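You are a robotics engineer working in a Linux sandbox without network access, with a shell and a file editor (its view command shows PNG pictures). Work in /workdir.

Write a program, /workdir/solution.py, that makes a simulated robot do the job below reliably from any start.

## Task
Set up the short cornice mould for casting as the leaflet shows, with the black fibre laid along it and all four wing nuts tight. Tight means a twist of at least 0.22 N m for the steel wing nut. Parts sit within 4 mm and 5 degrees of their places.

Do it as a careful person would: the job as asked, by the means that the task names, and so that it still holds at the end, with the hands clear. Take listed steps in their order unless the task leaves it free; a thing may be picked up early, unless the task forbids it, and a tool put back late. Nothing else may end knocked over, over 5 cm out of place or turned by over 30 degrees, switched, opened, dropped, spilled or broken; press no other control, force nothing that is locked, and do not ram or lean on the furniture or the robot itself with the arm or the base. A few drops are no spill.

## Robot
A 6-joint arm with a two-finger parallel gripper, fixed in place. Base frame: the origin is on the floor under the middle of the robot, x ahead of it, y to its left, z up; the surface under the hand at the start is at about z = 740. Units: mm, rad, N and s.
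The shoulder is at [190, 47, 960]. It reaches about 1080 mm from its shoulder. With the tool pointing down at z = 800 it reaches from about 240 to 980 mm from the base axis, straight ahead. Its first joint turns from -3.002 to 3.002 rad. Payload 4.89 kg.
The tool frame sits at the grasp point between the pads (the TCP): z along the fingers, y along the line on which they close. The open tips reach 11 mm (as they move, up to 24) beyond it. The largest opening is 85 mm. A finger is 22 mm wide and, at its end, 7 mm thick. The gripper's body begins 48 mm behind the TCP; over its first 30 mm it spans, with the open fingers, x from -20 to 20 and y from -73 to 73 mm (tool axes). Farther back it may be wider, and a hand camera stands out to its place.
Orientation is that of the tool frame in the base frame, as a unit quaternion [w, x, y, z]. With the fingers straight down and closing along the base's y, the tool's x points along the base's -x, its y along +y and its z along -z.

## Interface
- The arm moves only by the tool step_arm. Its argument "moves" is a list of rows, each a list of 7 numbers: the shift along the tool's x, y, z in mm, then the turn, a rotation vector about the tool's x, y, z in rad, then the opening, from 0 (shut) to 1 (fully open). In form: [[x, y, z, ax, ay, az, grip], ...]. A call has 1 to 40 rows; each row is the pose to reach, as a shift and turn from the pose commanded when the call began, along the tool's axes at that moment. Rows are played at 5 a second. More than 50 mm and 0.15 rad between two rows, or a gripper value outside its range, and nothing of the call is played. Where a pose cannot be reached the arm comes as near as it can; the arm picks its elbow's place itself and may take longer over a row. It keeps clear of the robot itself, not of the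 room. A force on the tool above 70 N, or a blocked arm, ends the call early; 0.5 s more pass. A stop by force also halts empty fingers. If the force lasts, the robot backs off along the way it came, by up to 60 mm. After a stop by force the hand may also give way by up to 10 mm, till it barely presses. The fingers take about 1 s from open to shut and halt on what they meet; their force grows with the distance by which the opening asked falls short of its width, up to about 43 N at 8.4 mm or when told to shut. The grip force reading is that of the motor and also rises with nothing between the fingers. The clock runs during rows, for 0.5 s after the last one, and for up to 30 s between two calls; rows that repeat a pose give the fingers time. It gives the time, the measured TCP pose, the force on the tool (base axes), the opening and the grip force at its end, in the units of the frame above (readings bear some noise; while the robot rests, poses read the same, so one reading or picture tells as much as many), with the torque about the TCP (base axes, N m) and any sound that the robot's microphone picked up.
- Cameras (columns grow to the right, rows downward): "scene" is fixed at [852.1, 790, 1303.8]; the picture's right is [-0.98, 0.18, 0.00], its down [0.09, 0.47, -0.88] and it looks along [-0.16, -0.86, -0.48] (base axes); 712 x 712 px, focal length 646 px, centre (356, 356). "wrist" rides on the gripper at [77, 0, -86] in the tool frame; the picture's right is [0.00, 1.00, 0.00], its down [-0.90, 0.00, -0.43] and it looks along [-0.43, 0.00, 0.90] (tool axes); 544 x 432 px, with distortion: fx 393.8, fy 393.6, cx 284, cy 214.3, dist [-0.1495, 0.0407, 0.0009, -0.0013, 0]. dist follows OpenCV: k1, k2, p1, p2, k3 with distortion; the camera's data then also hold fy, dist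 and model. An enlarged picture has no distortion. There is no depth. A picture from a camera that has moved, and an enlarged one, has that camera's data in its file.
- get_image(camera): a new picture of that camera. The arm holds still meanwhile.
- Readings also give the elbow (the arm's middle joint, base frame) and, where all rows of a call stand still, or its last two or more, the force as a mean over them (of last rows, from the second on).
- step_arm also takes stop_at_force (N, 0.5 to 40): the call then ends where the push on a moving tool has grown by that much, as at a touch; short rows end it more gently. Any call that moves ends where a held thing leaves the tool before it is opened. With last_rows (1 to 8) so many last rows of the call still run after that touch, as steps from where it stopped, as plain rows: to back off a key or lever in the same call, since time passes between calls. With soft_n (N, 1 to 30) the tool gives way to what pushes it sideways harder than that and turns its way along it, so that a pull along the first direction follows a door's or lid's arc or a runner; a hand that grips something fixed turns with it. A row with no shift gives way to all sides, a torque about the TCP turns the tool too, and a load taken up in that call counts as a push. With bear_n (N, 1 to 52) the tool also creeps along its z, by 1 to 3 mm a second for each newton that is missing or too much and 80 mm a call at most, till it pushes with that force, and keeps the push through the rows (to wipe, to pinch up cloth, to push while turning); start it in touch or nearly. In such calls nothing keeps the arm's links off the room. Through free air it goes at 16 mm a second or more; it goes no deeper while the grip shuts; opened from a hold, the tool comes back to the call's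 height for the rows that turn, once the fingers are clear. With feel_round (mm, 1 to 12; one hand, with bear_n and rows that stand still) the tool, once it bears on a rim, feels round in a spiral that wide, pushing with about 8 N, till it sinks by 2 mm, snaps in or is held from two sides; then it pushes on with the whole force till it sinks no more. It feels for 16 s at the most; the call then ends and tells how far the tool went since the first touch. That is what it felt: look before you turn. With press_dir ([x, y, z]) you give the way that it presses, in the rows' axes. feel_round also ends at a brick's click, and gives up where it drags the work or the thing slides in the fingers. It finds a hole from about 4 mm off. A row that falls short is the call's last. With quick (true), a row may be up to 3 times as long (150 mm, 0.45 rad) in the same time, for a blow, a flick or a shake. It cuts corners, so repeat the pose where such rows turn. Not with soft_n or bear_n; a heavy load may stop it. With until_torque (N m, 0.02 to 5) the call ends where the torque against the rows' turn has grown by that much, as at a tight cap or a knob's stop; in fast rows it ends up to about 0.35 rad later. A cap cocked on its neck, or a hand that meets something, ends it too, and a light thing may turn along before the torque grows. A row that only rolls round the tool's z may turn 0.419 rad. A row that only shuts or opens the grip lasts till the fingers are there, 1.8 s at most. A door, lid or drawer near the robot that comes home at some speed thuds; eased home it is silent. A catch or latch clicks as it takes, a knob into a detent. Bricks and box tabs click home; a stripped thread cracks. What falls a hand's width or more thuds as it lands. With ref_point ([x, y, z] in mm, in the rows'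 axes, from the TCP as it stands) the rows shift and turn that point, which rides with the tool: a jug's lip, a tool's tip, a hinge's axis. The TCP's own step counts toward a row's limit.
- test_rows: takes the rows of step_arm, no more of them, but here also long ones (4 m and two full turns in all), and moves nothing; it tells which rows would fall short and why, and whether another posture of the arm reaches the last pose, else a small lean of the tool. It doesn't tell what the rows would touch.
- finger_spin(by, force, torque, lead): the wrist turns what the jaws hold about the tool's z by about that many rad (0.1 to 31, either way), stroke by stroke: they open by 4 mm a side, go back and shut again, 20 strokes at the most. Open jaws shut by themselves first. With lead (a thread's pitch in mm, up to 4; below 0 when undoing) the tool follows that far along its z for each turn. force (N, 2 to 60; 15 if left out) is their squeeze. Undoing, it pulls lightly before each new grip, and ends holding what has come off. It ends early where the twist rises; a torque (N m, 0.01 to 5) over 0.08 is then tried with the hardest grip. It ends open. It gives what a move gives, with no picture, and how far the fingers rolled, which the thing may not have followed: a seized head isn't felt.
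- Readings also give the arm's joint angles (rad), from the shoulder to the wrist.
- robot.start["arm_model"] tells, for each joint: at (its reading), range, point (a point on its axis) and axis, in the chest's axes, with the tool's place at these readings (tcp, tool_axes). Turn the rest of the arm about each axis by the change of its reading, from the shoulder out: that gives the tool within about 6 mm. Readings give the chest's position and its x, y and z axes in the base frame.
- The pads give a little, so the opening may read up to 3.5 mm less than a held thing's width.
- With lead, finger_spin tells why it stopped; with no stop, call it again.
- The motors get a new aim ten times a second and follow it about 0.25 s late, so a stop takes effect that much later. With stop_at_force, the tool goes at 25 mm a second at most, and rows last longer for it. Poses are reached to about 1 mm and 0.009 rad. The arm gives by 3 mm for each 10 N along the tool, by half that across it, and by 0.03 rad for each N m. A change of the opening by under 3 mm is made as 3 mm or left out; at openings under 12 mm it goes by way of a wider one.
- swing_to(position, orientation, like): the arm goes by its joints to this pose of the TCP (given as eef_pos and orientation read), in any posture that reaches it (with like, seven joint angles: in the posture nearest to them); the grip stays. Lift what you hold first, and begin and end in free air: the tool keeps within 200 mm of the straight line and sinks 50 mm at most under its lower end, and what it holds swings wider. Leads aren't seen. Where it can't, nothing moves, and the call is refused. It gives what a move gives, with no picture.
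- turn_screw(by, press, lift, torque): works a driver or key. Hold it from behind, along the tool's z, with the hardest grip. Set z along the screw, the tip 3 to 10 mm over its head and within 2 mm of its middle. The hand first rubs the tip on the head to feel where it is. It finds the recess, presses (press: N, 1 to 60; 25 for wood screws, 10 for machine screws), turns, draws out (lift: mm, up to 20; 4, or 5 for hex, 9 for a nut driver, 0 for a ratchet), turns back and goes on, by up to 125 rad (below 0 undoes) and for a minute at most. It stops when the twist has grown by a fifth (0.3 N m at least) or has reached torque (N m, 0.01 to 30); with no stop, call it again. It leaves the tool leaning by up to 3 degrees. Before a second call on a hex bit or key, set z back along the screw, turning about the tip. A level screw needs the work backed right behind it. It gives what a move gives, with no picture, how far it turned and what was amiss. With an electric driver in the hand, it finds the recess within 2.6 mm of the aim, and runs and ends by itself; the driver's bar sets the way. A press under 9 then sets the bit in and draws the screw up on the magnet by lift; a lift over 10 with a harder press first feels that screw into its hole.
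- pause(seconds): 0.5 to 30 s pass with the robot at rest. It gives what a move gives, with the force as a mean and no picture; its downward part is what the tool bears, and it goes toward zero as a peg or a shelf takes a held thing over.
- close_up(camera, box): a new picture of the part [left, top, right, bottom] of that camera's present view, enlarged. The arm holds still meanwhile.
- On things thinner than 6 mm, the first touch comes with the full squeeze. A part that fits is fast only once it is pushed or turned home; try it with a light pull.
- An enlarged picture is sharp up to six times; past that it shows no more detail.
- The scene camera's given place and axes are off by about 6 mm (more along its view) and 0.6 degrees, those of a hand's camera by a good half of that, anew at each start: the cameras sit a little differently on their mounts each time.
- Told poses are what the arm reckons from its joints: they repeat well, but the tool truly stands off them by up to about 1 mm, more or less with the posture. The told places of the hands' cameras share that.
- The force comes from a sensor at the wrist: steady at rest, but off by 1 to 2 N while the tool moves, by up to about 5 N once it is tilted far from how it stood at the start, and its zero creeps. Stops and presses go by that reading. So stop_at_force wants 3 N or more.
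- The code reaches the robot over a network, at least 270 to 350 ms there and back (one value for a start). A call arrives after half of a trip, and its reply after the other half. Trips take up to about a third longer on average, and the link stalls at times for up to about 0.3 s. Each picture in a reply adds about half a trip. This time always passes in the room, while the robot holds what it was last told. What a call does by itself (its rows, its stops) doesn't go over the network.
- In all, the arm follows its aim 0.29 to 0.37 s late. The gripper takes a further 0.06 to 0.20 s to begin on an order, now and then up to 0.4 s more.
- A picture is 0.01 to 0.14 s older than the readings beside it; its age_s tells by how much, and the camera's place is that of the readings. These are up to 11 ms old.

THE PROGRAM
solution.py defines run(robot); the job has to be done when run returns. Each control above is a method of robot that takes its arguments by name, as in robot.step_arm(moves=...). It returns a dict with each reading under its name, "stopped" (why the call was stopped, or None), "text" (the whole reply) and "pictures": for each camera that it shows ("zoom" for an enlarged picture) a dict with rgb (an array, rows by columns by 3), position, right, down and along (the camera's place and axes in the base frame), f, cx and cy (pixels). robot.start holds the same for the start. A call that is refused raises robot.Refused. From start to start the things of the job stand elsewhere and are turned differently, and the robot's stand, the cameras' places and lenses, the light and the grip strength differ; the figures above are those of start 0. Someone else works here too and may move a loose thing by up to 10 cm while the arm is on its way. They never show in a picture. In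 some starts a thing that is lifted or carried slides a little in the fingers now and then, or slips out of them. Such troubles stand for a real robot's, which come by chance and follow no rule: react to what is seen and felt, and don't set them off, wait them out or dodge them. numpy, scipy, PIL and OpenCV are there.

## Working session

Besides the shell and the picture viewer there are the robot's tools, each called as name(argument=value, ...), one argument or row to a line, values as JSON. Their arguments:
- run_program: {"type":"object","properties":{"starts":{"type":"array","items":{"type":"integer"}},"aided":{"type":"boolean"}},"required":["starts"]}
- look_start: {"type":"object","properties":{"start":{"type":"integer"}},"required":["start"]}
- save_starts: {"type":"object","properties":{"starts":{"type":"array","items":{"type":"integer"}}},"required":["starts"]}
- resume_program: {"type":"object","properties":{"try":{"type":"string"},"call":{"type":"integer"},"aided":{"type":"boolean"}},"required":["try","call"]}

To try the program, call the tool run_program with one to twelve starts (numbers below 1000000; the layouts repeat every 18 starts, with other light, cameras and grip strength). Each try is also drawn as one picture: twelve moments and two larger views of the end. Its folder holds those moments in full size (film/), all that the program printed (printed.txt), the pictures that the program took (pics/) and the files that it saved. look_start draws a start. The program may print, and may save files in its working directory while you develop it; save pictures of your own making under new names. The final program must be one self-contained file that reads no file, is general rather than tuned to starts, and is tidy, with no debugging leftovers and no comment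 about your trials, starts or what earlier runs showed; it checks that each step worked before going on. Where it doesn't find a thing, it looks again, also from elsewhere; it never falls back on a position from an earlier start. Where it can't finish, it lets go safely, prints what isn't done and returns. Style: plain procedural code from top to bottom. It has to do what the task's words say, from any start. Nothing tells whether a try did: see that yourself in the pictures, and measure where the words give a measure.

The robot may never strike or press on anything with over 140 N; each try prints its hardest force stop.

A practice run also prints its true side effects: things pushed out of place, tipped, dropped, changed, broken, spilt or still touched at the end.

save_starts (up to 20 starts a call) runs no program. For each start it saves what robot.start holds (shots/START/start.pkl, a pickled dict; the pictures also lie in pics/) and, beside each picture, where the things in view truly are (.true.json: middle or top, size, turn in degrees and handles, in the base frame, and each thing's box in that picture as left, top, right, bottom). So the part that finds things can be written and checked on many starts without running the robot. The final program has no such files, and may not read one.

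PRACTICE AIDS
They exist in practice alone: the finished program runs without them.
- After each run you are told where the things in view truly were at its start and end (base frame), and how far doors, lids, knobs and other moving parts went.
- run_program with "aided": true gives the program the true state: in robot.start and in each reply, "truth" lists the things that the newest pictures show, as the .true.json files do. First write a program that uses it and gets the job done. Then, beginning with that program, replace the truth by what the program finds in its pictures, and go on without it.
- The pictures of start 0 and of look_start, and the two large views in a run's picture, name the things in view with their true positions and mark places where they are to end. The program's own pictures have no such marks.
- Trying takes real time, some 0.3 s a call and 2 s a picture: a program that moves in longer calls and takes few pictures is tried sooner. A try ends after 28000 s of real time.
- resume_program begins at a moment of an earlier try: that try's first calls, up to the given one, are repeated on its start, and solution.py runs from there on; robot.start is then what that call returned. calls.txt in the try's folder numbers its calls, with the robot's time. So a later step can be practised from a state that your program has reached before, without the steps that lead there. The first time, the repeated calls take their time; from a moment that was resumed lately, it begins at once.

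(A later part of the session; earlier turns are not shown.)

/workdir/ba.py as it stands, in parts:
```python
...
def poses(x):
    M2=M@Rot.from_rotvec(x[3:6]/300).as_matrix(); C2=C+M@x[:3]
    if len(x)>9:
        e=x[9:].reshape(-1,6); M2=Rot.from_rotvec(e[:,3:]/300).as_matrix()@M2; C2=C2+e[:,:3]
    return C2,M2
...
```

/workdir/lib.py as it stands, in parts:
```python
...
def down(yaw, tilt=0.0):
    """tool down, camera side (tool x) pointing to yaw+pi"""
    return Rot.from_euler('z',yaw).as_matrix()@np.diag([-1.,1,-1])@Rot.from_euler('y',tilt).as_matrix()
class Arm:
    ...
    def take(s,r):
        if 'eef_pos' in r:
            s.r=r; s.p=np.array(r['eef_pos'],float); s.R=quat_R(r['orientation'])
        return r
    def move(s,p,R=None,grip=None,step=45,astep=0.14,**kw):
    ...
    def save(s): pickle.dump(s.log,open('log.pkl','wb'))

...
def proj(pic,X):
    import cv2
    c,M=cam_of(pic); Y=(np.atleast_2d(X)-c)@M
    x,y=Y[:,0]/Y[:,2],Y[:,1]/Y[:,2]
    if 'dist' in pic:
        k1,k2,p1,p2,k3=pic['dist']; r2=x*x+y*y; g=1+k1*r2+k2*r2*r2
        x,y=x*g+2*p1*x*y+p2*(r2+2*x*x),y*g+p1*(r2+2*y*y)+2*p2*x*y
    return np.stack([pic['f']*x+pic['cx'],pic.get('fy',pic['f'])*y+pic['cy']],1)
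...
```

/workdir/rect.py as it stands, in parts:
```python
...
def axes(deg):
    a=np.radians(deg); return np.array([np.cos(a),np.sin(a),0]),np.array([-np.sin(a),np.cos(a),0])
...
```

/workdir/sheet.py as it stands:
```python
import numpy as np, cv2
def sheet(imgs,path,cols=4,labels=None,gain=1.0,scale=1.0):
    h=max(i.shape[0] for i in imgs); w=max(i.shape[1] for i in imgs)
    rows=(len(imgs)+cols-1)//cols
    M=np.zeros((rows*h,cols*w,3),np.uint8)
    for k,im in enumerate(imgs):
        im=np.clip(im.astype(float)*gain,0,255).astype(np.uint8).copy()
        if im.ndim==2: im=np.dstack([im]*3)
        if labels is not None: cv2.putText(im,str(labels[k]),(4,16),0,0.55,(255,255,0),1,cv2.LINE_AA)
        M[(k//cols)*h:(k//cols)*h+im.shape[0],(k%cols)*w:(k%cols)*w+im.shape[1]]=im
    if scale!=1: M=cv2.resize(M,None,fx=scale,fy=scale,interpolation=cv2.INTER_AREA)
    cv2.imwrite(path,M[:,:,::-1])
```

View /workdir/v/a.png

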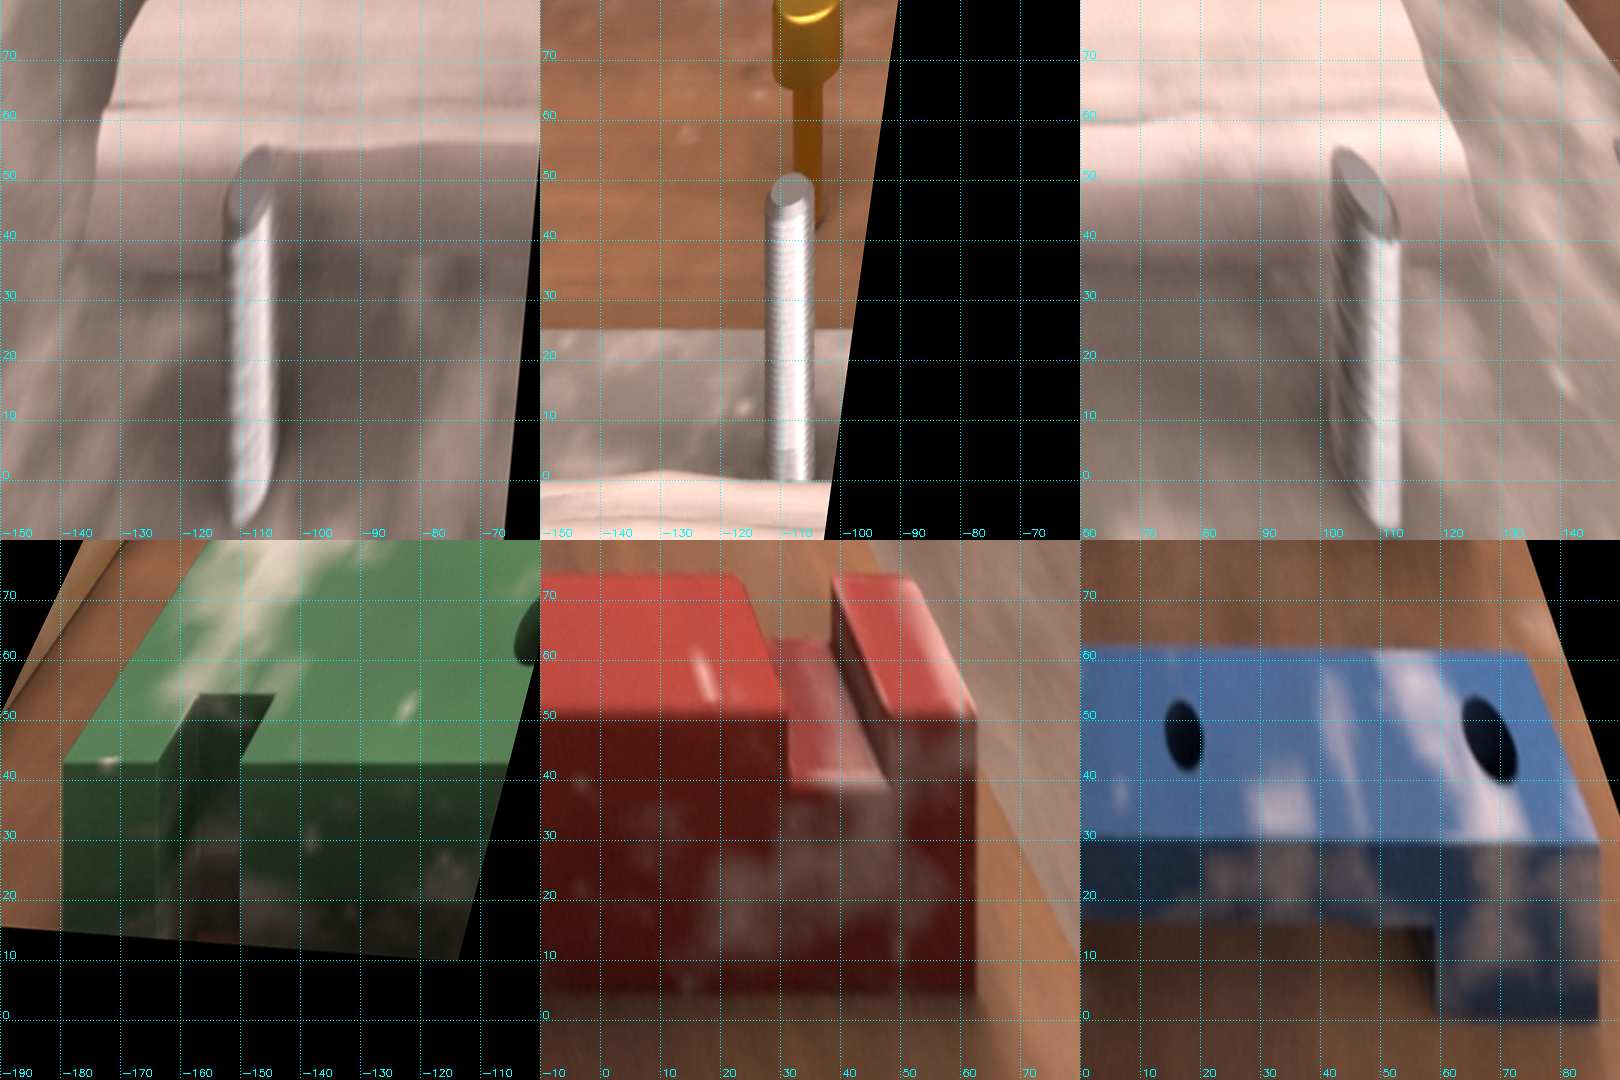

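```bash
cd /workdir && mkdir -p src && cat > src/a_geometry.py <<'E'
import cv2
import numpy as np
from scipy.spatial.transform import Rotation

EX, EY, EZ = np.eye(3)


# ---------------------------------------------------------------- frames

def unit(v):
    return v / np.linalg.norm(v, axis=-1, keepdims=True)


def turn(vector):
    return Rotation.from_rotvec(vector).as_matrix()


def turn_of(matrix):
    return Rotation.from_matrix(matrix[:3, :3]).as_rotvec()


def frame(origin=(0, 0, 0), axes=np.eye(3)):
    pose = np.eye(4)
    pose[:3, :3] = axes
    pose[:3, 3] = origin
    return pose


def shift(x, y, z):
    return frame((x, y, z))


def spin(axis, angle):
    return frame(axes=turn(axis * angle))


def inverse(pose):
    return frame(-pose[:3, :3].T @ pose[:3, 3], pose[:3, :3].T)


def carry(pose, points):
    return np.asarray(points, float) @ pose[:3, :3].T + pose[:3, 3]


def moved(pose, offset):
    """The pose shifted along the base axes."""
    return frame(offset) @ pose


def heading(vector):
    return np.arctan2(vector[1], vector[0])


def wrap(angle, period=2 * np.pi):
    return (angle + period / 2) % period - period / 2


def apart(a, b):
    """Distance and angle between two poses."""
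    return np.linalg.norm(a[:3, 3] - b[:3, 3]), np.linalg.norm(turn_of(inverse(a) @ b))


def blend(a, b, share):
    return frame(a[:3, 3] + share * (b[:3, 3] - a[:3, 3]),
                 a[:3, :3] @ turn(share * turn_of(inverse(a) @ b)))

E
cat > src/b_shapes.py <<'E'

# ---------------------------------------------------------------- shapes
# A shape lists straight edges (ends and the normals of the two faces), rings
# (centre, axis, radius, hollow), cones (two centres, two radii) and the boxes
# (low and high corner) that fill it.

def prism(outline, axis, low, high):
    """Outward edges of an anticlockwise outline drawn out along an axis."""
    u, v, w = np.roll(np.eye(3), -axis - 1, axis=0)
    corners = [a * u + b * v for a, b in outline]
    edges = []
    for before, here, after in zip(np.roll(corners, 1, 0), corners, np.roll(corners, -1, 0)):
        side, last = unit(np.cross(after - here, w)), unit(np.cross(here - before, w))
        edges.append((here + low * w, after + low * w, side, -w))
        edges.append((here + high * w, after + high * w, side, w))
        if np.cross(last, side) @ w > 0:
            edges.append((here + low * w, here + high * w, last, side))
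    return edges


def rectangle(a, b):
    return [(-a, -b), (a, -b), (a, b), (-a, b)]


def mirrored(half):
    """An outline from its right half, given from bottom to top."""
    return list(half) + [(-a, b) for a, b in reversed(half)]


def box(x, y, z):
    """Corners of a box; a single number stands for a span from minus to plus."""
    return np.array([(-s, s) if np.isscalar(s) else sorted(s) for s in (x, y, z)], float).T


def shape(edges=(), rings=(), cones=(), boxes=()):
    return {"edges": np.array(edges, float).reshape(-1, 4, 3), "rings": list(rings),
            "cones": list(cones), "boxes": np.array(boxes, float).reshape(-1, 2, 3)}


def point(x, y, z):
    return np.array([x, y, z], float)


SIDES = (-1, 1)
STUD_X, STUD_Y, STUD_TOP = 108.5, 75.0, 48.0
PEG_X, GROOVE_X, NOTCH_Y, PIN_Y = 52.0, 158.0, 41.0, 20.0
PLATE, RULE_TOP, NOTCH_Z, BRIDGE_TOP = 18.0, 42.0, 36.0, 30.0
STUDS = [point(a * STUD_X, b * STUD_Y, STUD_TOP) for a in SIDES for b in SIDES]
WING = [(7.3, 1.2), (12.1, 1.9), (19.1, 9.0), (20.6, 15.1), (18.0, 19.1), (12.9, 18.7), (6.2, 9.3)]

SHAPES = {
    "bed": shape(
        prism(rectangle(200, 100), 2, -PLATE, 0),
        [(s, EZ, 3.2, False) for s in STUDS]
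        + [(point(a * 190, b * 50, 0.5), EZ, 4.0, False) for a in SIDES for b in SIDES],
        [(s * (1, 1, 0), s - EZ, 3.9, 3.9) for s in STUDS],
        [box(200, 100, (-PLATE, 0)), box(151, 59, (0, 24)), box(151, 36, (0, 33))]
        + [box(4, 4, (-STUD_TOP, 0)) + s for s in STUDS]),
    "rule": shape(
        prism(mirrored([(180, -15), (180, 15), (165, 15), (165, 8), (151, 8), (151, 15)]),
              2, 0, RULE_TOP),
        [(point(a * STUD_X, 0, z), n * EZ, 4.6, True) for a in SIDES for z, n in ((RULE_TOP, 1), (0, -1))]
        + [(point(a * PEG_X, 0, 54), EZ, 2.1, False) for a in SIDES],
        [(point(a * PEG_X, 0, RULE_TOP), point(a * PEG_X, 0, 53), 3, 3) for a in SIDES],
        [box(151, 15, (0, RULE_TOP)), box(180, (-15, 8), (0, RULE_TOP))]
        + [box((a * 165, a * 180), 15, (0, RULE_TOP)) for a in SIDES]
        + [box(3, 3, (RULE_TOP, 54)) + a * PEG_X * EX for a in SIDES]),
    "stop": shape(
        prism([(b, a) for a, b in reversed(mirrored(
            [(65, 0), (65, 48), (49, 48), (49, NOTCH_Z), (33, NOTCH_Z), (33, 48)]))], 1, -6, 6),
        boxes=[box(65, 6, (0, NOTCH_Z)), box(33, 6, (0, 48))]
        + [box((a * 49, a * 65), 6, (0, 48)) for a in SIDES]),
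    "lath": shape(prism(rectangle(174, 7), 2, 0, 20), boxes=[box(174, 7, (0, 20))]),
    "bridge": shape(
        prism([(b, a) for a, b in reversed(mirrored(
            [(59, 16), (59, 0), (87, 0), (87, BRIDGE_TOP)]))], 1, -9, 9),
        [(point(a * x, 0, z), n * EZ, r, True) for a in SIDES for x, r, low in ((STUD_Y, 4.1, 0), (PIN_Y, 3.5, 16))
         for z, n in ((BRIDGE_TOP, 1), (low, -1))],
        boxes=[box(87, 9, (16, BRIDGE_TOP))] + [box((a * 59, a * 87), 9, (0, 16)) for a in SIDES]),
    "pin": shape(
        rings=[(47 * EZ, EZ, 6.5, False), (32 * EZ, -EZ, 6.9, False), (0 * EZ, -EZ, 2.8, False)],
        cones=[(0 * EZ, 32 * EZ, 3, 3), (32 * EZ, 46 * EZ, 7, 7)],
        boxes=[box(3, 3, (0, 32)), box(7, 7, (32, 47))]),
    "nut": shape(
        [e for a in SIDES for e in prism([(z, a * x) for x, z in WING[::-a]], 1, -1.5, 1.5)],
        [(0 * EZ, -EZ, 7.5, False), (0 * EZ, -EZ, 4.2, True), (9.4 * EZ, EZ, 6.2, False), (9.4 * EZ, EZ, 4.2, True)],
        [(0 * EZ, 9.4 * EZ, 7.5, 6.2)],
        [box(6.5, 6.5, (0, 9.4))] + [box((a * 6, a * 20.6), 1.5, (2, 19)) for a in SIDES]),
    "wad": shape(boxes=[box(37, 19, (0, 19))]),
    "rack": shape(prism(rectangle(90, 22), 2, 0, 40), boxes=[box(90, 22, (0, 40))]),
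}

E
cat > src/c_fit.py <<'E'

# ---------------------------------------------------------------- fitting shapes to pictures

def project(view, points):
    """Pixels and depths of points given in the base frame."""
    local = carry(inverse(view["eye"]), points)
    depth = np.maximum(local[..., 2:], 1.0)
    return local[..., :2] / depth * view["f"] + view["centre"], local[..., 2]


def rays(view, pixels):
    flat = (np.asarray(pixels, float) - view["centre"]) / view["f"]
    return np.concatenate([flat, np.ones_like(flat[..., :1])], -1) @ view["eye"][:3, :3].T


def on_level(view, pixels, z):
    way, eye = rays(view, pixels), view["eye"][:3, 3]
    return eye + way * (z - eye[2]) / np.minimum(way[..., 2:], -1e-3)


def in_picture(view, pixels, margin=0):
    size = np.array(view["rgb"].shape[1::-1]) - 1
    return np.all((pixels >= margin) & (pixels <= size - margin), axis=-1)


def sample(image, pixels):
    grid = pixels.reshape(len(pixels), -1, 2).astype(np.float32)
    values = cv2.remap(image, grid, None, cv2.INTER_LINEAR, borderMode=cv2.BORDER_REPLICATE)
    return values.reshape(pixels.shape[:-1] + image.shape[2:])


def hidden(eye, points, boxes, grow=0.0):
    """Which points have one of the boxes between them and the eye."""
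    if not len(boxes):
        return np.zeros(len(points), bool)
    way = (points - eye)[:, None, None, :]
    way = np.where(abs(way) < 1e-9, 1e-9, way)
    t = (boxes + np.array([[-grow], [grow]]) - eye) / way
    enter, leave = t.min(2).max(2), t.max(2).min(2)
    return ((enter < leave) & (enter < 1) & (leave > 0)).any(1)


def outline(form, eye, spacing):
    """Points and directions along the edges of a shape that an eye sees."""
    points, ways = [np.zeros((0, 3))], [np.zeros((0, 3))]

    def line(a, b, gap):
        count = max(2, int(np.linalg.norm(b - a) / gap))
        points.append(a + np.outer((np.arange(count) + 0.5) / count, b - a))
        ways.append(np.tile(unit(b - a), (count, 1)))

    for a, b, one, other in form["edges"]:
        if max(one @ (eye - a), other @ (eye - a)) > 0:
            line(a, b, spacing * np.clip(np.linalg.norm(b - a) / 40, 0.4, 1.5))
    for centre, axis, radius, hollow in form["rings"]:
        angles = np.arange(24) * np.pi / 12
        first = unit(np.cross(axis, (0.6, 0.8, 0.0)))
        spokes = np.outer(np.cos(angles), first) + np.outer(np.sin(angles), np.cross(axis, first))
        sight = unit(eye - centre)
        seen = np.full(24, axis @ sight > 0.15) | ((spokes @ sight > 0.15) & (not hollow))
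        points.append(centre + radius * spokes[seen])
        ways.append(np.cross(axis, spokes[seen]))
    for a, b, ra, rb in form["cones"]:
        side = np.cross(unit(b - a), unit(eye - a))
        if np.linalg.norm(side) > 0.15:
            for sign in SIDES:
                line(a + sign * ra * unit(side), b + sign * rb * unit(side), spacing * 0.6)
    points, ways = np.vstack(points), np.vstack(ways)
    seen = ~hidden(eye, points + 2 * unit(eye - points), form["boxes"], -0.3)
    return points[seen], ways[seen]


def find_edges(form, pose, view, reach, blockers):
    """For points on a shape's outline: the strongest colour steps within reach (mm) across it."""
    eye = view["eye"][:3, 3]
    local = carry(inverse(pose), eye)
    points, ways = outline(form, local, np.clip(10 * np.linalg.norm(local) / view["f"], 1.5, 6))
    world = carry(pose, points)
    pixels, depth = project(view, world)
    along = project(view, carry(pose, points + 0.1 * ways))[0] - pixels
    scale = view["f"] / np.maximum(depth, 1)
    keep = (depth > 30) & in_picture(view, pixels, 5) & (np.linalg.norm(along, axis=1) > 0.015 * scale)
    for place, boxes, grow in blockers + view["blockers"]:
        back = inverse(place)
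        keep[keep] = ~hidden(carry(back, eye), carry(back, world[keep]), boxes, grow)
    if keep.sum() < 3:
        return None
    points, pixels, scale, along = points[keep], pixels[keep], scale[keep], unit(along[keep])
    across = along[:, ::-1] * (1, -1)
    pitch = np.maximum(reach * scale / 14, 0.5)
    steps = pitch[:, None] * np.arange(-17, 18)
    spots = pixels[:, None] + steps[..., None] * across[:, None]
    colours = sum(sample(view["soft"], spots + k * along[:, None]) for k in (-3, -1.5, 0, 1.5, 3)) / 5
    slope = np.linalg.norm(colours[:, 2:] - colours[:, :-2], axis=2) / np.minimum(2 * pitch[:, None], 3)
    left, middle, right = slope[:, :-2], slope[:, 1:-1], slope[:, 2:]
    peaks = np.where((middle > left) & (middle >= right), middle, 0)
    offsets = steps[:, 2:-2] + pitch[:, None] * 0.5 * (left - right) / np.minimum(left - 2 * middle + right, -1e-6)
    order = np.argsort(-peaks, axis=1)[:, :4]
    peaks, offsets = np.take_along_axis(peaks, order, 1), np.take_along_axis(offsets, order, 1)
    strength = peaks ** 2 / (peaks ** 2 + EDGE_STEP ** 2) * np.sqrt(peaks / (peaks[:, :1] + 1e-6))
    return {"view": view, "points": points, "across": across, "scale": scale, "strength": strength,
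            "found": np.sum(pixels * across, 1)[:, None] + offsets}


EDGE_STEP = 3.0


def edge_terms(edge, pose, mount):
    """Misses (mm) of the found steps, and their slopes by the pose and by the camera's mount."""
    view = edge["view"]
    relative = inverse(view["eye"] @ mount) @ pose
    local = carry(relative, edge["points"])
    flat = local[:, :2] / local[:, 2:]
    place = np.sum((flat * view["f"] + view["centre"]) * edge["across"], 1)
    slope = np.c_[edge["across"], -np.sum(flat * edge["across"], 1)]
    own = slope @ relative[:3, :3]
    rows = np.c_[own, np.cross(edge["points"], own), -slope, -np.cross(local, slope)]
    return (edge["found"] - place[:, None]) / edge["scale"][:, None], rows


def fit(form, pose, views, give, reaches=(4, 2, 1), blockers=(), mount_give=None):
    """Fit a shape's edges to pictures.

    give is how far the pose may be off: three shifts and three turns along its own axes.
    Returns the pose, the share of the outline that was found, and a correction of the
    camera's mount (where mount_give allows one).
    """
    give = np.maximum(np.r_[give, np.zeros(6) if mount_give is None else mount_give], 1e-7)
    total, mount, share = np.zeros(12), np.eye(4), 0.0
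    for reach in reaches:
        edges = [find_edges(form, pose, dict(view, eye=view["eye"] @ mount), reach, list(blockers))
                 for view in views]
        edges = [dict(edge, view=view) for edge, view in zip(edges, views) if edge]
        if not edges:
            return pose, 0.0, mount
        strength = np.vstack([edge["strength"] for edge in edges])
        pixel = 1 / np.concatenate([edge["scale"] for edge in edges])[:, None]
        for spread in reach * np.array([0.6, 0.5, 0.4, 0.3, 0.25, 0.2, 0.2]):
            misses, rows = (np.vstack(part) for part in zip(*[edge_terms(e, pose, mount) for e in edges]))
            weight = strength * np.exp(-0.5 * misses ** 2 / (spread ** 2 + (0.6 * pixel) ** 2))
            weight = weight / (weight.sum(1, keepdims=True) + 0.3) / (0.5 ** 2 + pixel ** 2)
            normal = rows.T @ (rows * weight.sum(1, keepdims=True)) + np.diag(give ** -2)
            step = np.linalg.solve(normal, rows.T @ np.sum(weight * misses, 1) - total / give ** 2)
            total += step
            pose = pose @ frame(step[:3], turn(step[3:6]))
            mount = mount @ frame(step[6:9], turn(step[9:]))
        share = np.mean(((abs(misses) < 0.35 + pixel) & (strength > 0.25)).any(1))
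    return pose, share, mount

E
cat > dev.py <<'E'
import glob,pickle,os,sys,json,time
import numpy as np,cv2
from sheet import sheet
def load(upto='z'):
    g={}
    src=''.join(open(f).read() for f in sorted(glob.glob('/workdir/src/*.py')) if os.path.basename(f)[0]<=upto)
    open('/tmp/dev_src.py','w').write(src)
    exec(compile(src,'/tmp/dev_src.py','exec'),g); return g
def draw(g,view,items,gain=1.3):
    im=np.clip(view['rgb']*gain,0,255).astype(np.uint8).copy()
    for form,pose in items:
        if isinstance(form,str): form=g['SHAPES'][form]
        eye=g['carry'](g['inverse'](pose),view['eye'][:3,3])
        if not len(form['edges']) and not form['rings']:
            form=g['shape']([e for b in form['boxes'] for e in g['prism']([(b[0,0],b[0,1]),(b[1,0],b[0,1]),(b[1,0],b[1,1]),(b[0,0],b[1,1])],2,b[0,2],b[1,2])])
        P,_=g['outline'](form,eye,np.clip(8*np.linalg.norm(eye)/view['f'],0.7,6))
        u,d=g['project'](view,g['carry'](pose,P))
        for x,y in u[(d>20)&g['in_picture'](view,u)]: cv2.circle(im,(int(x*16),int(y*16)),12,(0,255,255),-1,cv2.LINE_AA,4)
    return im
E
cat > m1.py <<'E'
from dev import *
g=load(); globals().update(g)
L=pickle.load(open('d0.pkl','rb'))
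def mk(l,mount):
    p=l['pic']; M=np.array([p['right'],p['down'],p['along']]).T; M=Rotation.from_matrix(M).as_matrix()
    return dict(rgb=p['rgb'],soft=cv2.GaussianBlur(p['rgb'].astype(np.float32),(0,0),0.8),eye=frame(p['position'],M)@mount,f=p['f'],centre=np.array([p['cx'],p['cy']])-0.5,blockers=[])
mount=frame([1.15,0.63,-4.03],turn(np.array([0.21,0.34,0.82])/300))
V=[mk(l,mount) for l in L]
bed=frame([735.6,-169.5,758],turn(EZ*np.pi/4))
t=time.time()
bed,sh,m=fit(SHAPES['bed'],bed,V[:64],[5,5,5,.01,.01,.03],mount_give=[3,3,3,.01,.01,.01]); print(time.time()-t)
mount=mount@m
print(bed[:3,3],turn_of(bed),sh,mount[:3,3],turn_of(mount)*300)
V=[mk(l,mount) for l in L]
for k in range(8):
    b,sh,_=fit(SHAPES['bed'],bed,V[8*k:8*k+8],[5,5,5,.01,.01,.03],(1.5,1)); d=inverse(bed)@b; print(k,np.round(d[:3,3],2),np.round(turn_of(d)*300,2),round(sh,2))
S=SHAPES['bed']
for i in range(4):
    f=shape(rings=[S['rings'][i]],cones=[S['cones'][i]],boxes=S['boxes'])
    b,sh,_=fit(f,bed,V[:64],[2,2,2,0,0,0],(1.5,1,0.5)); print('stud',STUDS[i],np.round((inverse(bed)@b)[:3,3],2),sh)
    f=shape(rings=[S['rings'][4+i]],boxes=S['boxes'])
    b,sh,_=fit(f,bed,V[:64],[2,2,2,0,0,0],(5,3,1.5,1,0.5)); print('screw',S['rings'][4+i][0],np.round((inverse(bed)@b)[:3,3],2),sh)
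for e in S['edges']:
    if e[3][2]==1:
        b,sh,_=fit(shape([e],boxes=S['boxes']),bed,V[:64],[2,2,2,0,0,0],(1.5,1,0.5)); print('edge',e[2],np.round((inverse(bed)@b)[:3,3],2),sh)
P={}
for n,idx,p,yaw in (('rule',range(64,92),[612,-62,740],44),('stop',range(92,104),[773,132,740],140),('bridge',range(104,116),[937,-19,740],125),('pin',range(125,134),[422,-153,740],0)):
    P[n],sh,_=fit(SHAPES[n],frame(p,turn(EZ*np.radians(yaw))),[V[i] for i in idx],[3,3,3,.005,.005,.03]); print(n,P[n][:3,3],np.degrees(turn_of(P[n])),sh)
p=frame([359,-333,747.5],turn(EZ*np.radians(60)))@spin(EX,np.pi/2)@shift(0,0,-9.5)
P['nut'],sh,_=fit(SHAPES['nut'],p,V[134:146],[3,3,3,.1,.1,.1],(2,1,.5)); print(P['nut'].round(3),sh)
pickle.dump((mount,bed,P),open('m1.pkl','wb'))
it=[('bed',bed)]+list(P.items())
idx=[10,14,62,67,72,93,102,105,127,130,136,139]
sheet([draw(g,V[i],it) for i in idx],'v/a.png',labels=idx,scale=0.9)
E
python3 m1.py
```

```text
0.8120007514953613
[ 735.66488622 -169.44385479  757.87556206] [0.00220211 0.00143502 0.78757568] 0.9108288265626965 [ 1.06061893  0.22490589 -4.36455384] [-0.00303235  0.48039791  0.33431674]
0 [0.05 0.06 0.01] [ 0.69 -0.06 -0.02] 0.91
1 [-0.13  0.15  0.13] [-1.74 -0.01  0.06] 0.95
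2 [0.08 0.08 0.04] [ 0.17  0.11 -0.21] 0.92
3 [ 0.22  0.04 -0.12] [-0.2  -0.26  0.05] 0.95
4 [ 0.25 -0.06 -0.1 ] [-0.31  0.36  0.13] 0.93
5 [-0.1   0.07  0.13] [ 0.05 -0.3   0.09] 0.92
6 [-0.27 -0.2  -0.23] [-0.16 -0.06 -0.02] 0.94
7 [-0.4   0.37  0.28] [ 0.   -0.55  0.28] 0.88
stud [-108.5  -75.    48. ] [-0.01 -0.12  0.22] 0.8279702970297029
screw [-190.   -50.     0.5] [-0.87 -0.29 -0.5 ] 0.9441489361702128
stud [-108.5   75.    48. ] [-0.01 -0.24  0.4 ] 0.9027921406411582
screw [-190.    50.     0.5] [-0.97 -0.1  -1.1 ] 0.9044943820224719
stud [108.5 -75.   48. ] [-0.4   0.58  1.13] 0.9413020277481323
screw [190.  -50.    0.5] [ 0.97 -0.63 -0.68] 0.7678571428571429
stud [108.5  75.   48. ] [-0.19 -0.22  0.39] 0.9692101740294511
screw [190.   50.    0.5] [ 0.57 -0.03 -0.5 ] 0.875
edge [ 0. -1.  0.] [-0.    0.06 -0.14] 0.9853085210577864
edge [1. 0. 0.] [ 0.07 -0.    0.09] 0.9009287925696594
edge [ 0.  1. -0.] [-0.    0.17 -0.98] 0.99909338168631
edge [-1. -0.  0.] [-0.21 -0.   -0.29] 1.0
rule [611.7717499  -62.35413408 740.24177419] [-0.07678212 -0.06642201 44.17070691] 0.8642951251646904
stop [773.41026347 132.42253282 739.95625717] [  0.37013774   0.1563773  140.21503747] 0.8473581213307241
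bridge [937.32680559 -19.2817409  740.74555889] [ 5.81801742e-02 -2.95082645e-02  1.25518618e+02] 0.945
pin [ 422.41179584 -152.93976008  739.43836221] [-0.04971834  0.06031329  0.17057684] 0.867595818815331
[[ 4.93000e-01 -1.00000e-03  8.70000e-01  3.50618e+02]
 [ 8.70000e-01  3.00000e-03 -4.93000e-01 -3.28299e+02]
 [-2.00000e-03  1.00000e+00  2.00000e-03  7.47711e+02]
 [ 0.00000e+00  0.00000e+00  0.00000e+00  1.00000e+00]] 0.9606259464916709
```

View /workdir/v/a.png

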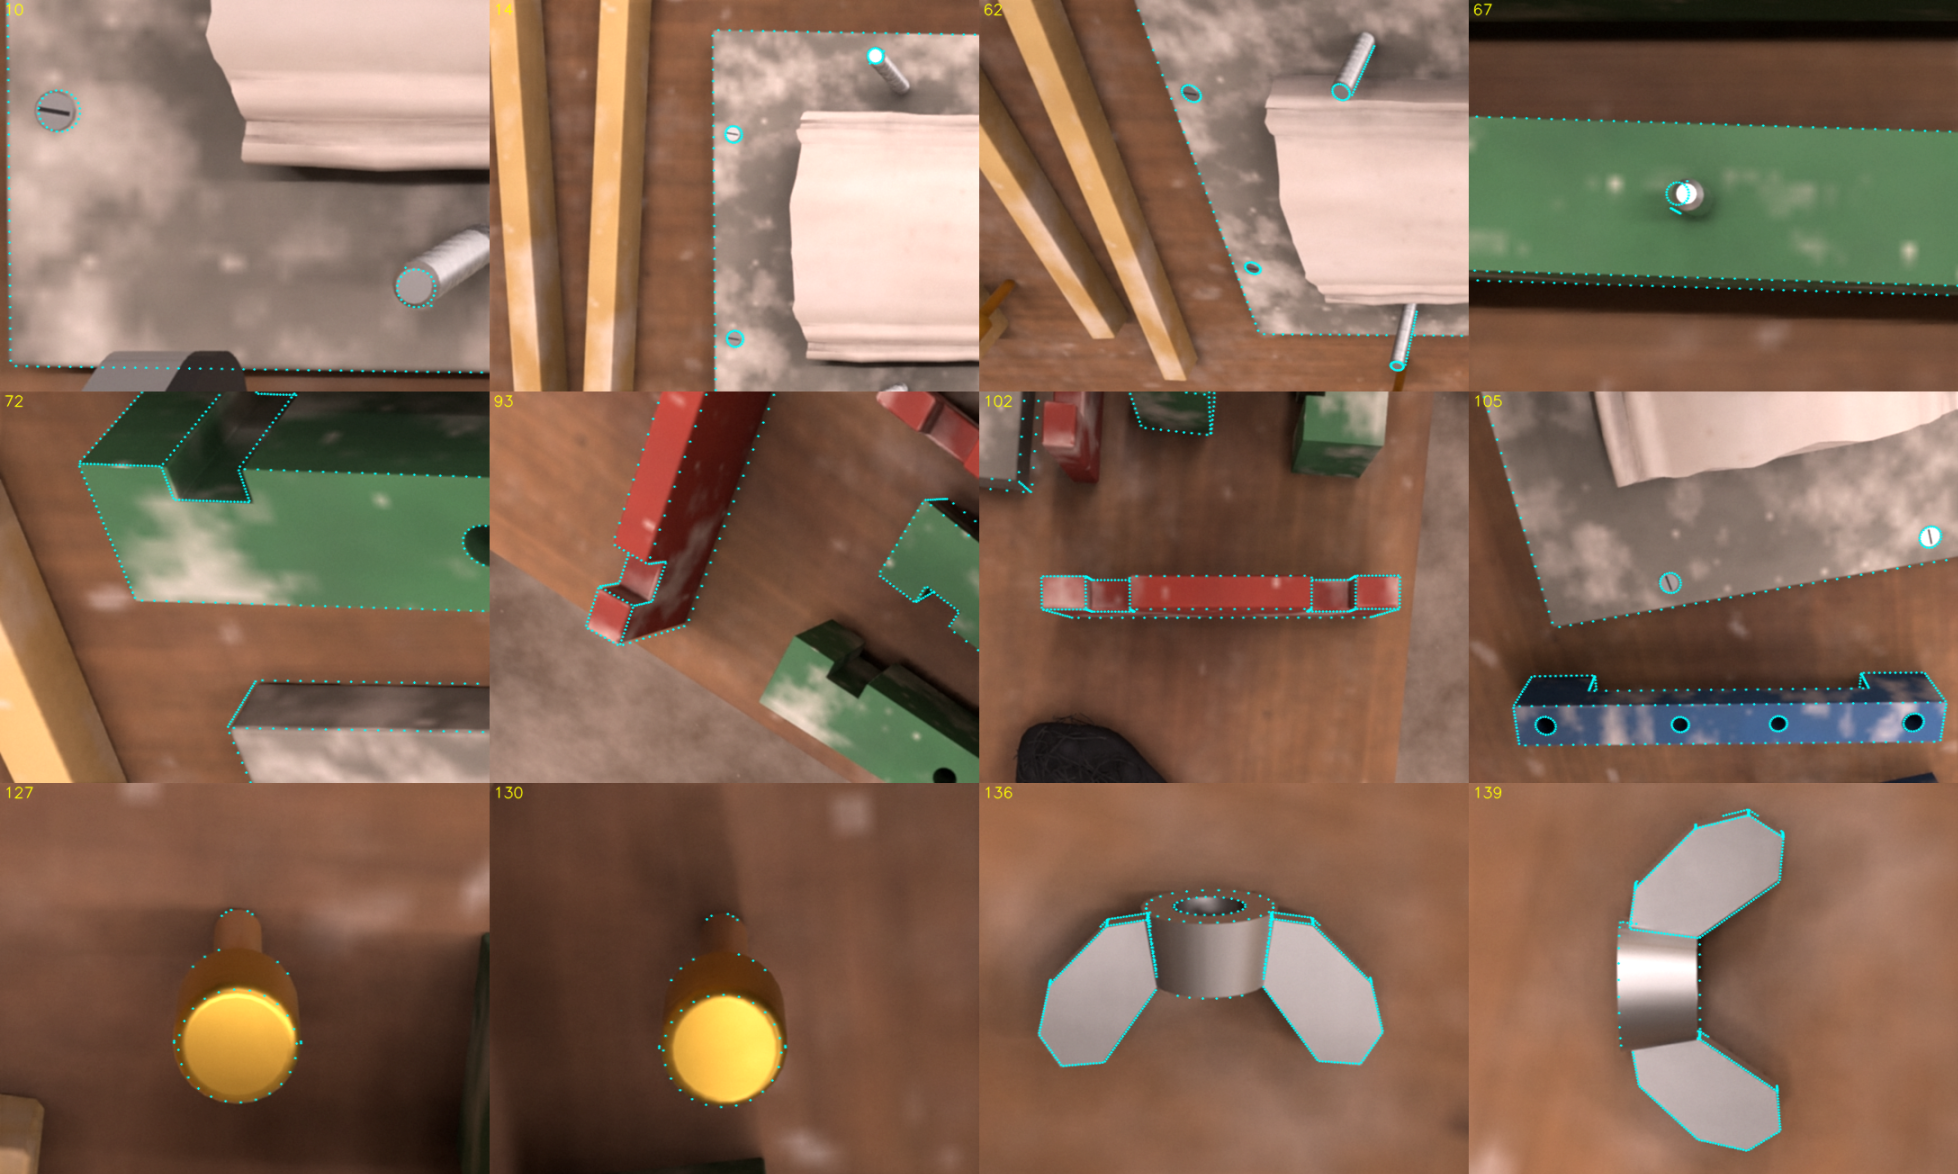

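```bash
cd /workdir && cat > m2.py <<'E'
from dev import *
g=load(); globals().update(g)
L=pickle.load(open('d0.pkl','rb'))
mount,bed,P=pickle.load(open('m1.pkl','rb'))
def mk(l,mount):
    p=l['pic']; M=np.array([p['right'],p['down'],p['along']]).T; M=Rotation.from_matrix(M).as_matrix()
    return dict(rgb=p['rgb'],soft=cv2.GaussianBlur(p['rgb'].astype(np.float32),(0,0),0.8),eye=frame(p['position'],M)@mount,f=p['f'],centre=np.array([p['cx'],p['cy']])-0.5,blockers=[])
V=[mk(l,mount) for l in L]
if __name__=='__main__':
  for n,idx in (('rule',range(64,92)),('bridge',range(104,116))):
    S=SHAPES[n]; W=[V[i] for i in idx]
    for r in S['rings']:
        if r[1][2]<0: continue
        best=max(((fit(shape(rings=[(r[0],r[1],r[2]+d,True)]),P[n],W,[2,2,.3,0,0,0],(3,1.5,1,0.5)),d) for d in (0,)),key=lambda x:x[0][1])
        b=best[0][0]; e=[find_edges(shape(rings=[(r[0],r[1],r[2],True)]),b,v,1,[]) for v in W]; m=np.concatenate([edge_terms(x,b,np.eye(4))[0][:,0] for x in e if x])
        print(n,np.round(r[0]+(inverse(P[n])@b)[:3,3],2),r[2],np.round(np.median(m),2))
  # leaflet
  im=cv2.imread('runs/002_start13/leaf9.png')[:,:,::-1]
  k=712/644
  src=np.float32([[(1476-1288)*k,(1458-1288)*k],[(1757-1288)*k,(1349-1288)*k],[(1859-1288)*k,(1553-1288)*k],[(1586-1288)*k,(1679-1288)*k]])
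  H=cv2.getPerspectiveTransform(src,np.float32([[40,40],[1640,40],[1640,840],[40,840]]))
  o=np.clip(cv2.warpPerspective(im,H,(1680,880),flags=cv2.INTER_CUBIC)*1.8,0,255).astype(np.uint8)
  for x in range(-200,201,20): o[::4,840+4*x]=(0,255,255); cv2.putText(o,str(x),(840+4*x,30),0,0.5,(0,0,255))
  for y in range(-100,101,20): o[440-4*y,::4]=(0,255,255)
  cv2.imwrite('v/a.png',o[:,:,::-1])
E
python3 m2.py
```

```text
rule [-1.0819e+02  4.0000e-02  4.1940e+01] 4.6 0.16
rule [1.0842e+02 8.0000e-02 4.1870e+01] 4.6 0.26
rule [-4.971e+01 -4.000e-02  5.380e+01] 2.1 0.16
rule [ 5.021e+01 -1.000e-02  5.380e+01] 2.1 0.34
bridge [-74.86  -0.1   29.92] 4.1 0.36
bridge [-20.08  -0.09  29.88] 3.5 0.43
bridge [ 7.472e+01 -7.000e-02  2.983e+01] 4.1 0.32
bridge [20.04 -0.11 29.86] 3.5 0.41
```

View /workdir/v/a.png

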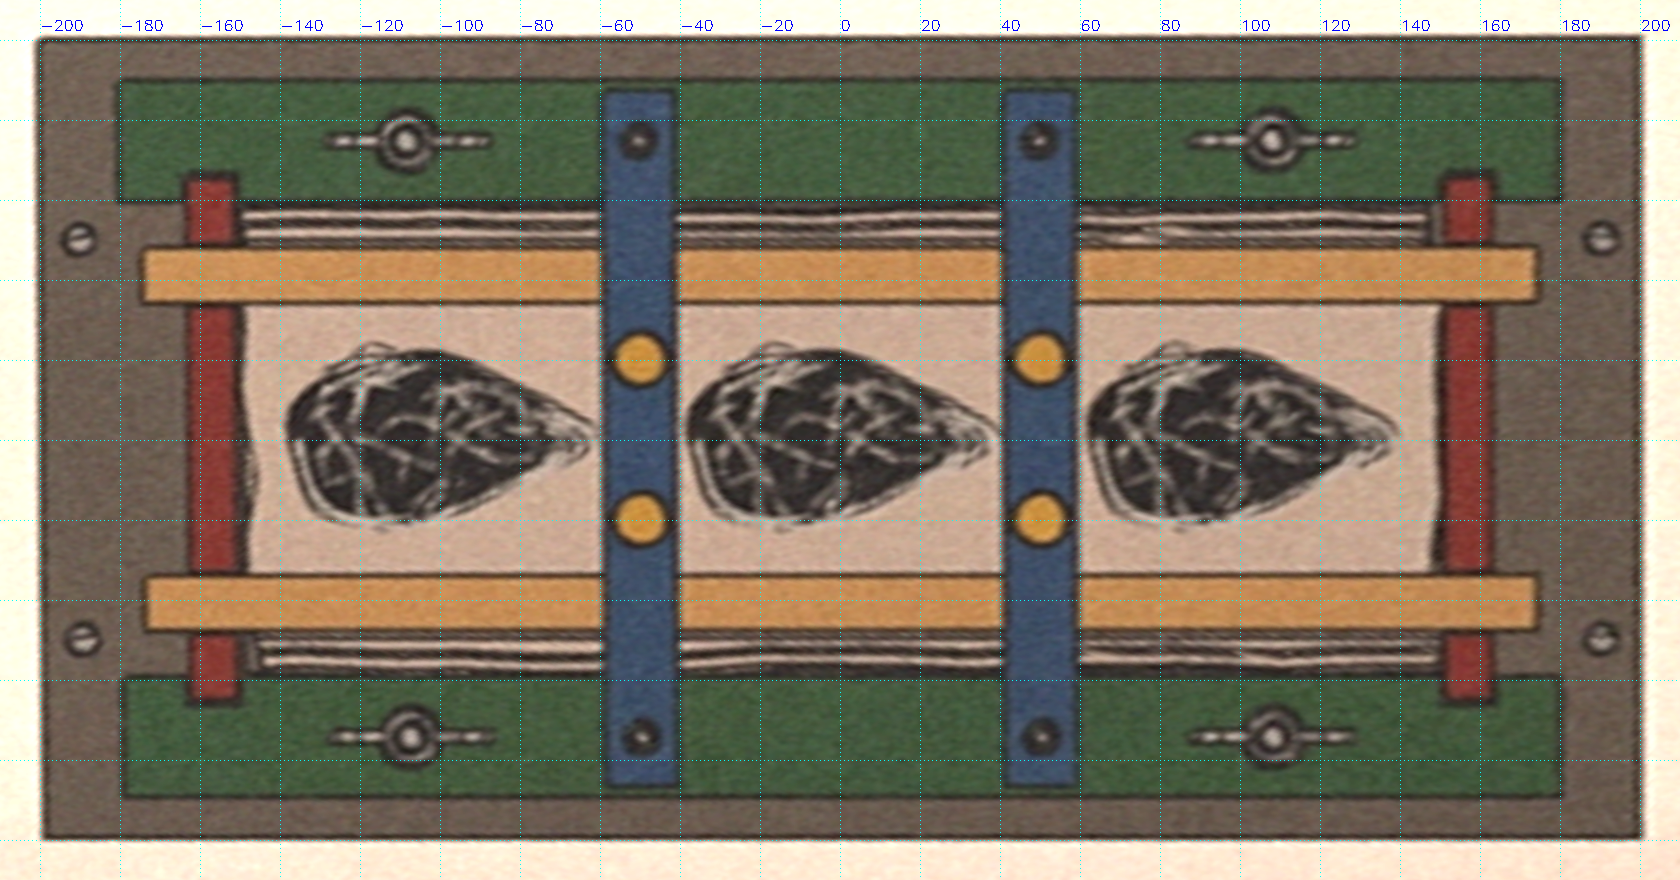

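```bash
cd /workdir
sed -i 's/STUD_X, STUD_Y, STUD_TOP = 108.5/STUD_X, STUD_Y, STUD_TOP = 108.3/; s/= 52.0, 158.0, 41.0/= 50.0, 157.8, 41.0/; s/point(a \* 190, b \* 50, 0.5)/point(a * 190.8, b * 50, 0.1)/' src/b_shapes.py
cat > solution.py <<'E'
import sys; sys.path.insert(0,'/workdir')
from lib import *
from PIL import Image
def run(robot):
    A=Arm(robot)
    sc=robot.start['pictures']['scene']
    A.move([750,250,1050],down(np.radians(0)))
    A.take(robot.pause(seconds=1))
    p0=A.p.copy();R0=A.R.copy(); cmd=np.zeros(6)
    def st(d):
        nonlocal cmd
        cmd=cmd+d
        A.take(robot.step_arm(moves=[list(map(float,d))+[1]]))
        a=np.r_[R0.T@(A.p-p0),Rot.from_matrix(R0.T@A.R).as_rotvec()*1000]
        A.take(robot.pause(seconds=0.5))
        b=np.r_[R0.T@(A.p-p0),Rot.from_matrix(R0.T@A.R).as_rotvec()*1000]
        c=cmd*[1,1,1,1000,1000,1000]
        print(np.round(c,1),'|',np.round(a-c,1),'|',np.round(b-c,1),A.r['force'])
    np.set_printoptions(suppress=True,linewidth=200)
    for ax in (0,1):
        for d in (0.3,0.3,0.3,0.3,-0.3,-0.3,-0.3,-0.3,5,-5):
            v=np.zeros(6);v[ax]=d;st(v)
    for d in (20,-20): st(np.array([0,0,d,0,0,0.]))
    for d in (.003,.003,.003,-.003,-.003,-.003,-.003,.05,-.05): st(np.array([0,0,0,0,0,d]))
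    k=0
    for yaw,gs in ((80,(1,0.6,0.35,0)),(-10,(1,0.35))):
        A.move([750,250,1200],down(np.radians(yaw)))
        for g in gs:
            A.move(A.p,grip=g); A.take(robot.pause(seconds=1))
            u=proj(sc,A.p+[0,0,70])[0]
            r=robot.close_up(camera='scene',box=[int(u[0]-130),int(max(0,u[1]-130)),int(u[0]+130),int(max(0,u[1]-130)+260)])
            A.log.append(dict(pic=r['pictures']['zoom'],p=A.p.copy(),R=A.R.copy(),w=A.r['grip_width']))
    A.save()
E
```

```text
(no output)
```

run_program(
  starts=[0],
)

```text
start 0: the program ran to its end; ended at 114 s after 84 calls; force stops 0; side effects: none; picture: runs/006_start0/film.png
truly, at the start (base frame, mm): green side rule middle [578.0, -10.0, 767.0], turned 46.0 degrees; red end stop middle [740.0, 8.0, 764.0], turned -44.0 degrees; pine lath middle [534.0, -322.0, 750.0], turned -48.0 degrees; blue bridge middle [937.0, -19.0, 755.0], turned -145.0 degrees; green side rule middle [612.0, -62.0, 767.0], turned -136.0 degrees; red end stop middle [773.0, 132.0, 764.0], turned 50.0 degrees; pine lath middle [474.0, -331.0, 750.0], turned -42.0 degrees; blue bridge middle [987.0, 34.0, 755.0], turned -132.0 degrees; fibre wad middle [862.0, 157.0, 749.0], turned 118.0 degrees; fibre wad middle [972.0, 219.0, 749.0], turned 163.0 degrees; fibre wad middle [1112.0, -5.0, 749.0], turned 122.0 degrees; brass pin middle [549.0, -464.0, 763.0], turned 54.0 degrees; brass pin middle [681.0, -515.0, 763.0], turned -123.0 degrees; brass pin middle [422.0, -153.0, 763.0], turned -71.0 degrees; brass pin middle [746.0, -354.0, 763.0], turned 59.0 degrees; steel wing nut middle [359.0, -333.0, 748.0], turned 60.0 degrees
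truly, at the end (base frame, mm): green side rule middle [578.0, -10.0, 767.0], turned 46.0 degrees; red end stop middle [740.0, 8.0, 764.0], turned -44.0 degrees; pine lath middle [534.0, -322.0, 750.0], turned -48.0 degrees; blue bridge middle [937.0, -19.0, 755.0], turned -145.0 degrees; green side rule middle [612.0, -62.0, 767.0], turned -136.0 degrees; red end stop middle [773.0, 132.0, 764.0], turned 50.0 degrees; pine lath middle [474.0, -331.0, 750.0], turned -42.0 degrees; blue bridge middle [987.0, 34.0, 755.0], turned -132.0 degrees; fibre wad middle [862.0, 157.0, 749.0], turned 118.0 degrees; fibre wad middle [972.0, 219.0, 749.0], turned 163.0 degrees; fibre wad middle [1112.0, -5.0, 749.0], turned 122.0 degrees; brass pin middle [549.0, -464.0, 763.0], turned 54.0 degrees; brass pin middle [681.0, -515.0, 763.0], turned -123.0 degrees; brass pin middle [422.0, -153.0, 763.0], turned -71.0 degrees; brass pin middle [746.0, -354.0, 763.0], turned 59.0 degrees; steel wing nut middle [359.0, -333.0, 748.0], turned 60.0 degrees
0.  0.9 0.  0.  0.  0. ] | [ 0.  -0.1  0.2  0.   0.   0. ] | [ 0.  -0.1  0.2  0.   0.   0. ] [0.0, 0.0, 0.0]
[0.  0.6 0.  0.  0.  0. ] | [0.  0.2 0.2 0.  0.  0. ] | [0.  0.2 0.2 0.  0.  0. ] [0.1, 0.1, 0.0]
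[0.  0.3 0.  0.  0.  0. ] | [ 0.1 -0.5  0.   0.   0.   0. ] | [ 0.1 -0.4  0.   0.   0.   0. ] [0.1, 0.2, -0.1]
[ 0. -0.  0.  0.  0.  0.] | [ 0.1 -0.1  0.   0.   0.   0. ] | [ 0.1 -0.1  0.   0.   0.   0. ] [0.2, 0.2, 0.1]
[0. 5. 0. 0. 0. 0.] | [ 0.3 -0.4 -0.2  0.   0.   0. ] | [0.3 0.  0.  0.  0.  0. ] [0.1, -0.2, -0.1]
[0. 0. 0. 0. 0. 0.] | [ 0.1 -0.3 -0.1  0.   0.   0. ] | [ 0.2 -0.3 -0.1  0.   0.   0. ] [0.2, 0.0, 0.2]
[ 0.  0. 20.  0.  0.  0.] | [-0.5 -0.1  0.1  0.   0.   0. ] | [-0.4 -0.2  0.2  0.   0.   0. ] [0.3, 0.1, 0.2]
[0. 0. 0. 0. 0. 0.] | [-0.2 -0.2  0.1  0.   0.   0. ] | [-0.3 -0.1  0.1  0.   0.   0. ] [0.1, 0.0, 0.0]
[0. 0. 0. 0. 0. 3.] | [-0.3 -0.1  0.1  0.   0.  -3. ] | [-0.3 -0.1  0.1  0.   0.  -3. ] [0.1, 0.2, -0.1]
[0. 0. 0. 0. 0. 6.] | [-0.3 -0.1  0.1  0.   0.   2. ] | [-0.3 -0.1  0.1  0.   0.   2. ] [0.0, 0.0, -0.2]
[0. 0. 0. 0. 0. 9.] | [-0.3 -0.1  0.1  0.   0.  -1. ] | [-0.3 -0.1  0.1  0.   0.  -1. ] [0.2, 0.1, -0.1]
[0. 0. 0. 0. 0. 6.] | [-0.3 -0.1  0.1  0.   0.   2. ] | [-0.3 -0.1  0.1  0.   0.   2. ] [0.0, 0.1, -0.1]
[0. 0. 0. 0. 0. 3.] | [-0.3 -0.1  0.1  0.   0.  -3. ] | [-0.3 -0.1  0.1  0.   0.  -3. ] [0.0, 0.4, -0.2]
[0. 0. 0. 0. 0. 0.] | [-0.3 -0.1  0.1  0.   0.  -0. ] | [-0.3 -0.1  0.1  0.   0.  -0. ] [0.0, 0.5, -0.2]
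[ 0.  0.  0.  0.  0. -3.] | [-0.3 -0.1  0.1  0.   0.   3. ] | [-0.3 -0.1  0.1  0.   0.   3. ] [0.0, 0.4, -0.3]
[ 0.  0.  0.  0.  0. 47.] | [-0.3 -0.1  0.1  0.   0.   1. ] | [-0.3 -0.1  0.1  0.   0.   1. ] [0.1, -0.1, -0.3]
[ 0.  0.  0.  0.  0. -3.] | [-0.2  0.   0.1  0.   0.   3. ] | [-0.2  0.   0.1  0.   0.   3. ] [-0.1, 0.2, -0.2]
move [ 750  250 1200] err [-0.3 -0.3 -0.2] [-0.0013  0.0015  0.0032] None t 86.5 real 1.07 []
move [ 749.7  249.7 1199.8] err [ 0.1 -0.1  0. ] [-0.     -0.     -0.0028] None t 87.7 real 0.57 []
move [ 749.7  249.6 1199.9] err [0. 0. 0.] [0. 0. 0.] None t 91.6 real 0.62 []
move [ 749.7  249.6 1199.9] err [0. 0. 0.] [0. 0. 0.] None t 95.5 real 0.62 []
move [ 749.7  249.6 1199.9] err [0. 0. 0.] [0. 0. 0.] None t 99.6 real 0.74 []
move [ 750  250 1200] err [0.1 0.2 0.2] [-0.0002 -0.002   0.0043] None t 105.3 real 1.63 []
move [ 750.1  250.2 1200.2] err [ 0.  -0.1  0.1] [0. 0. 0.] None t 107.6 real 1.02 []
move [ 750.1  250.1 1200.3] err [0. 0. 0.] [0. 0. 0.] None t 111.9 real 0.79 []
```

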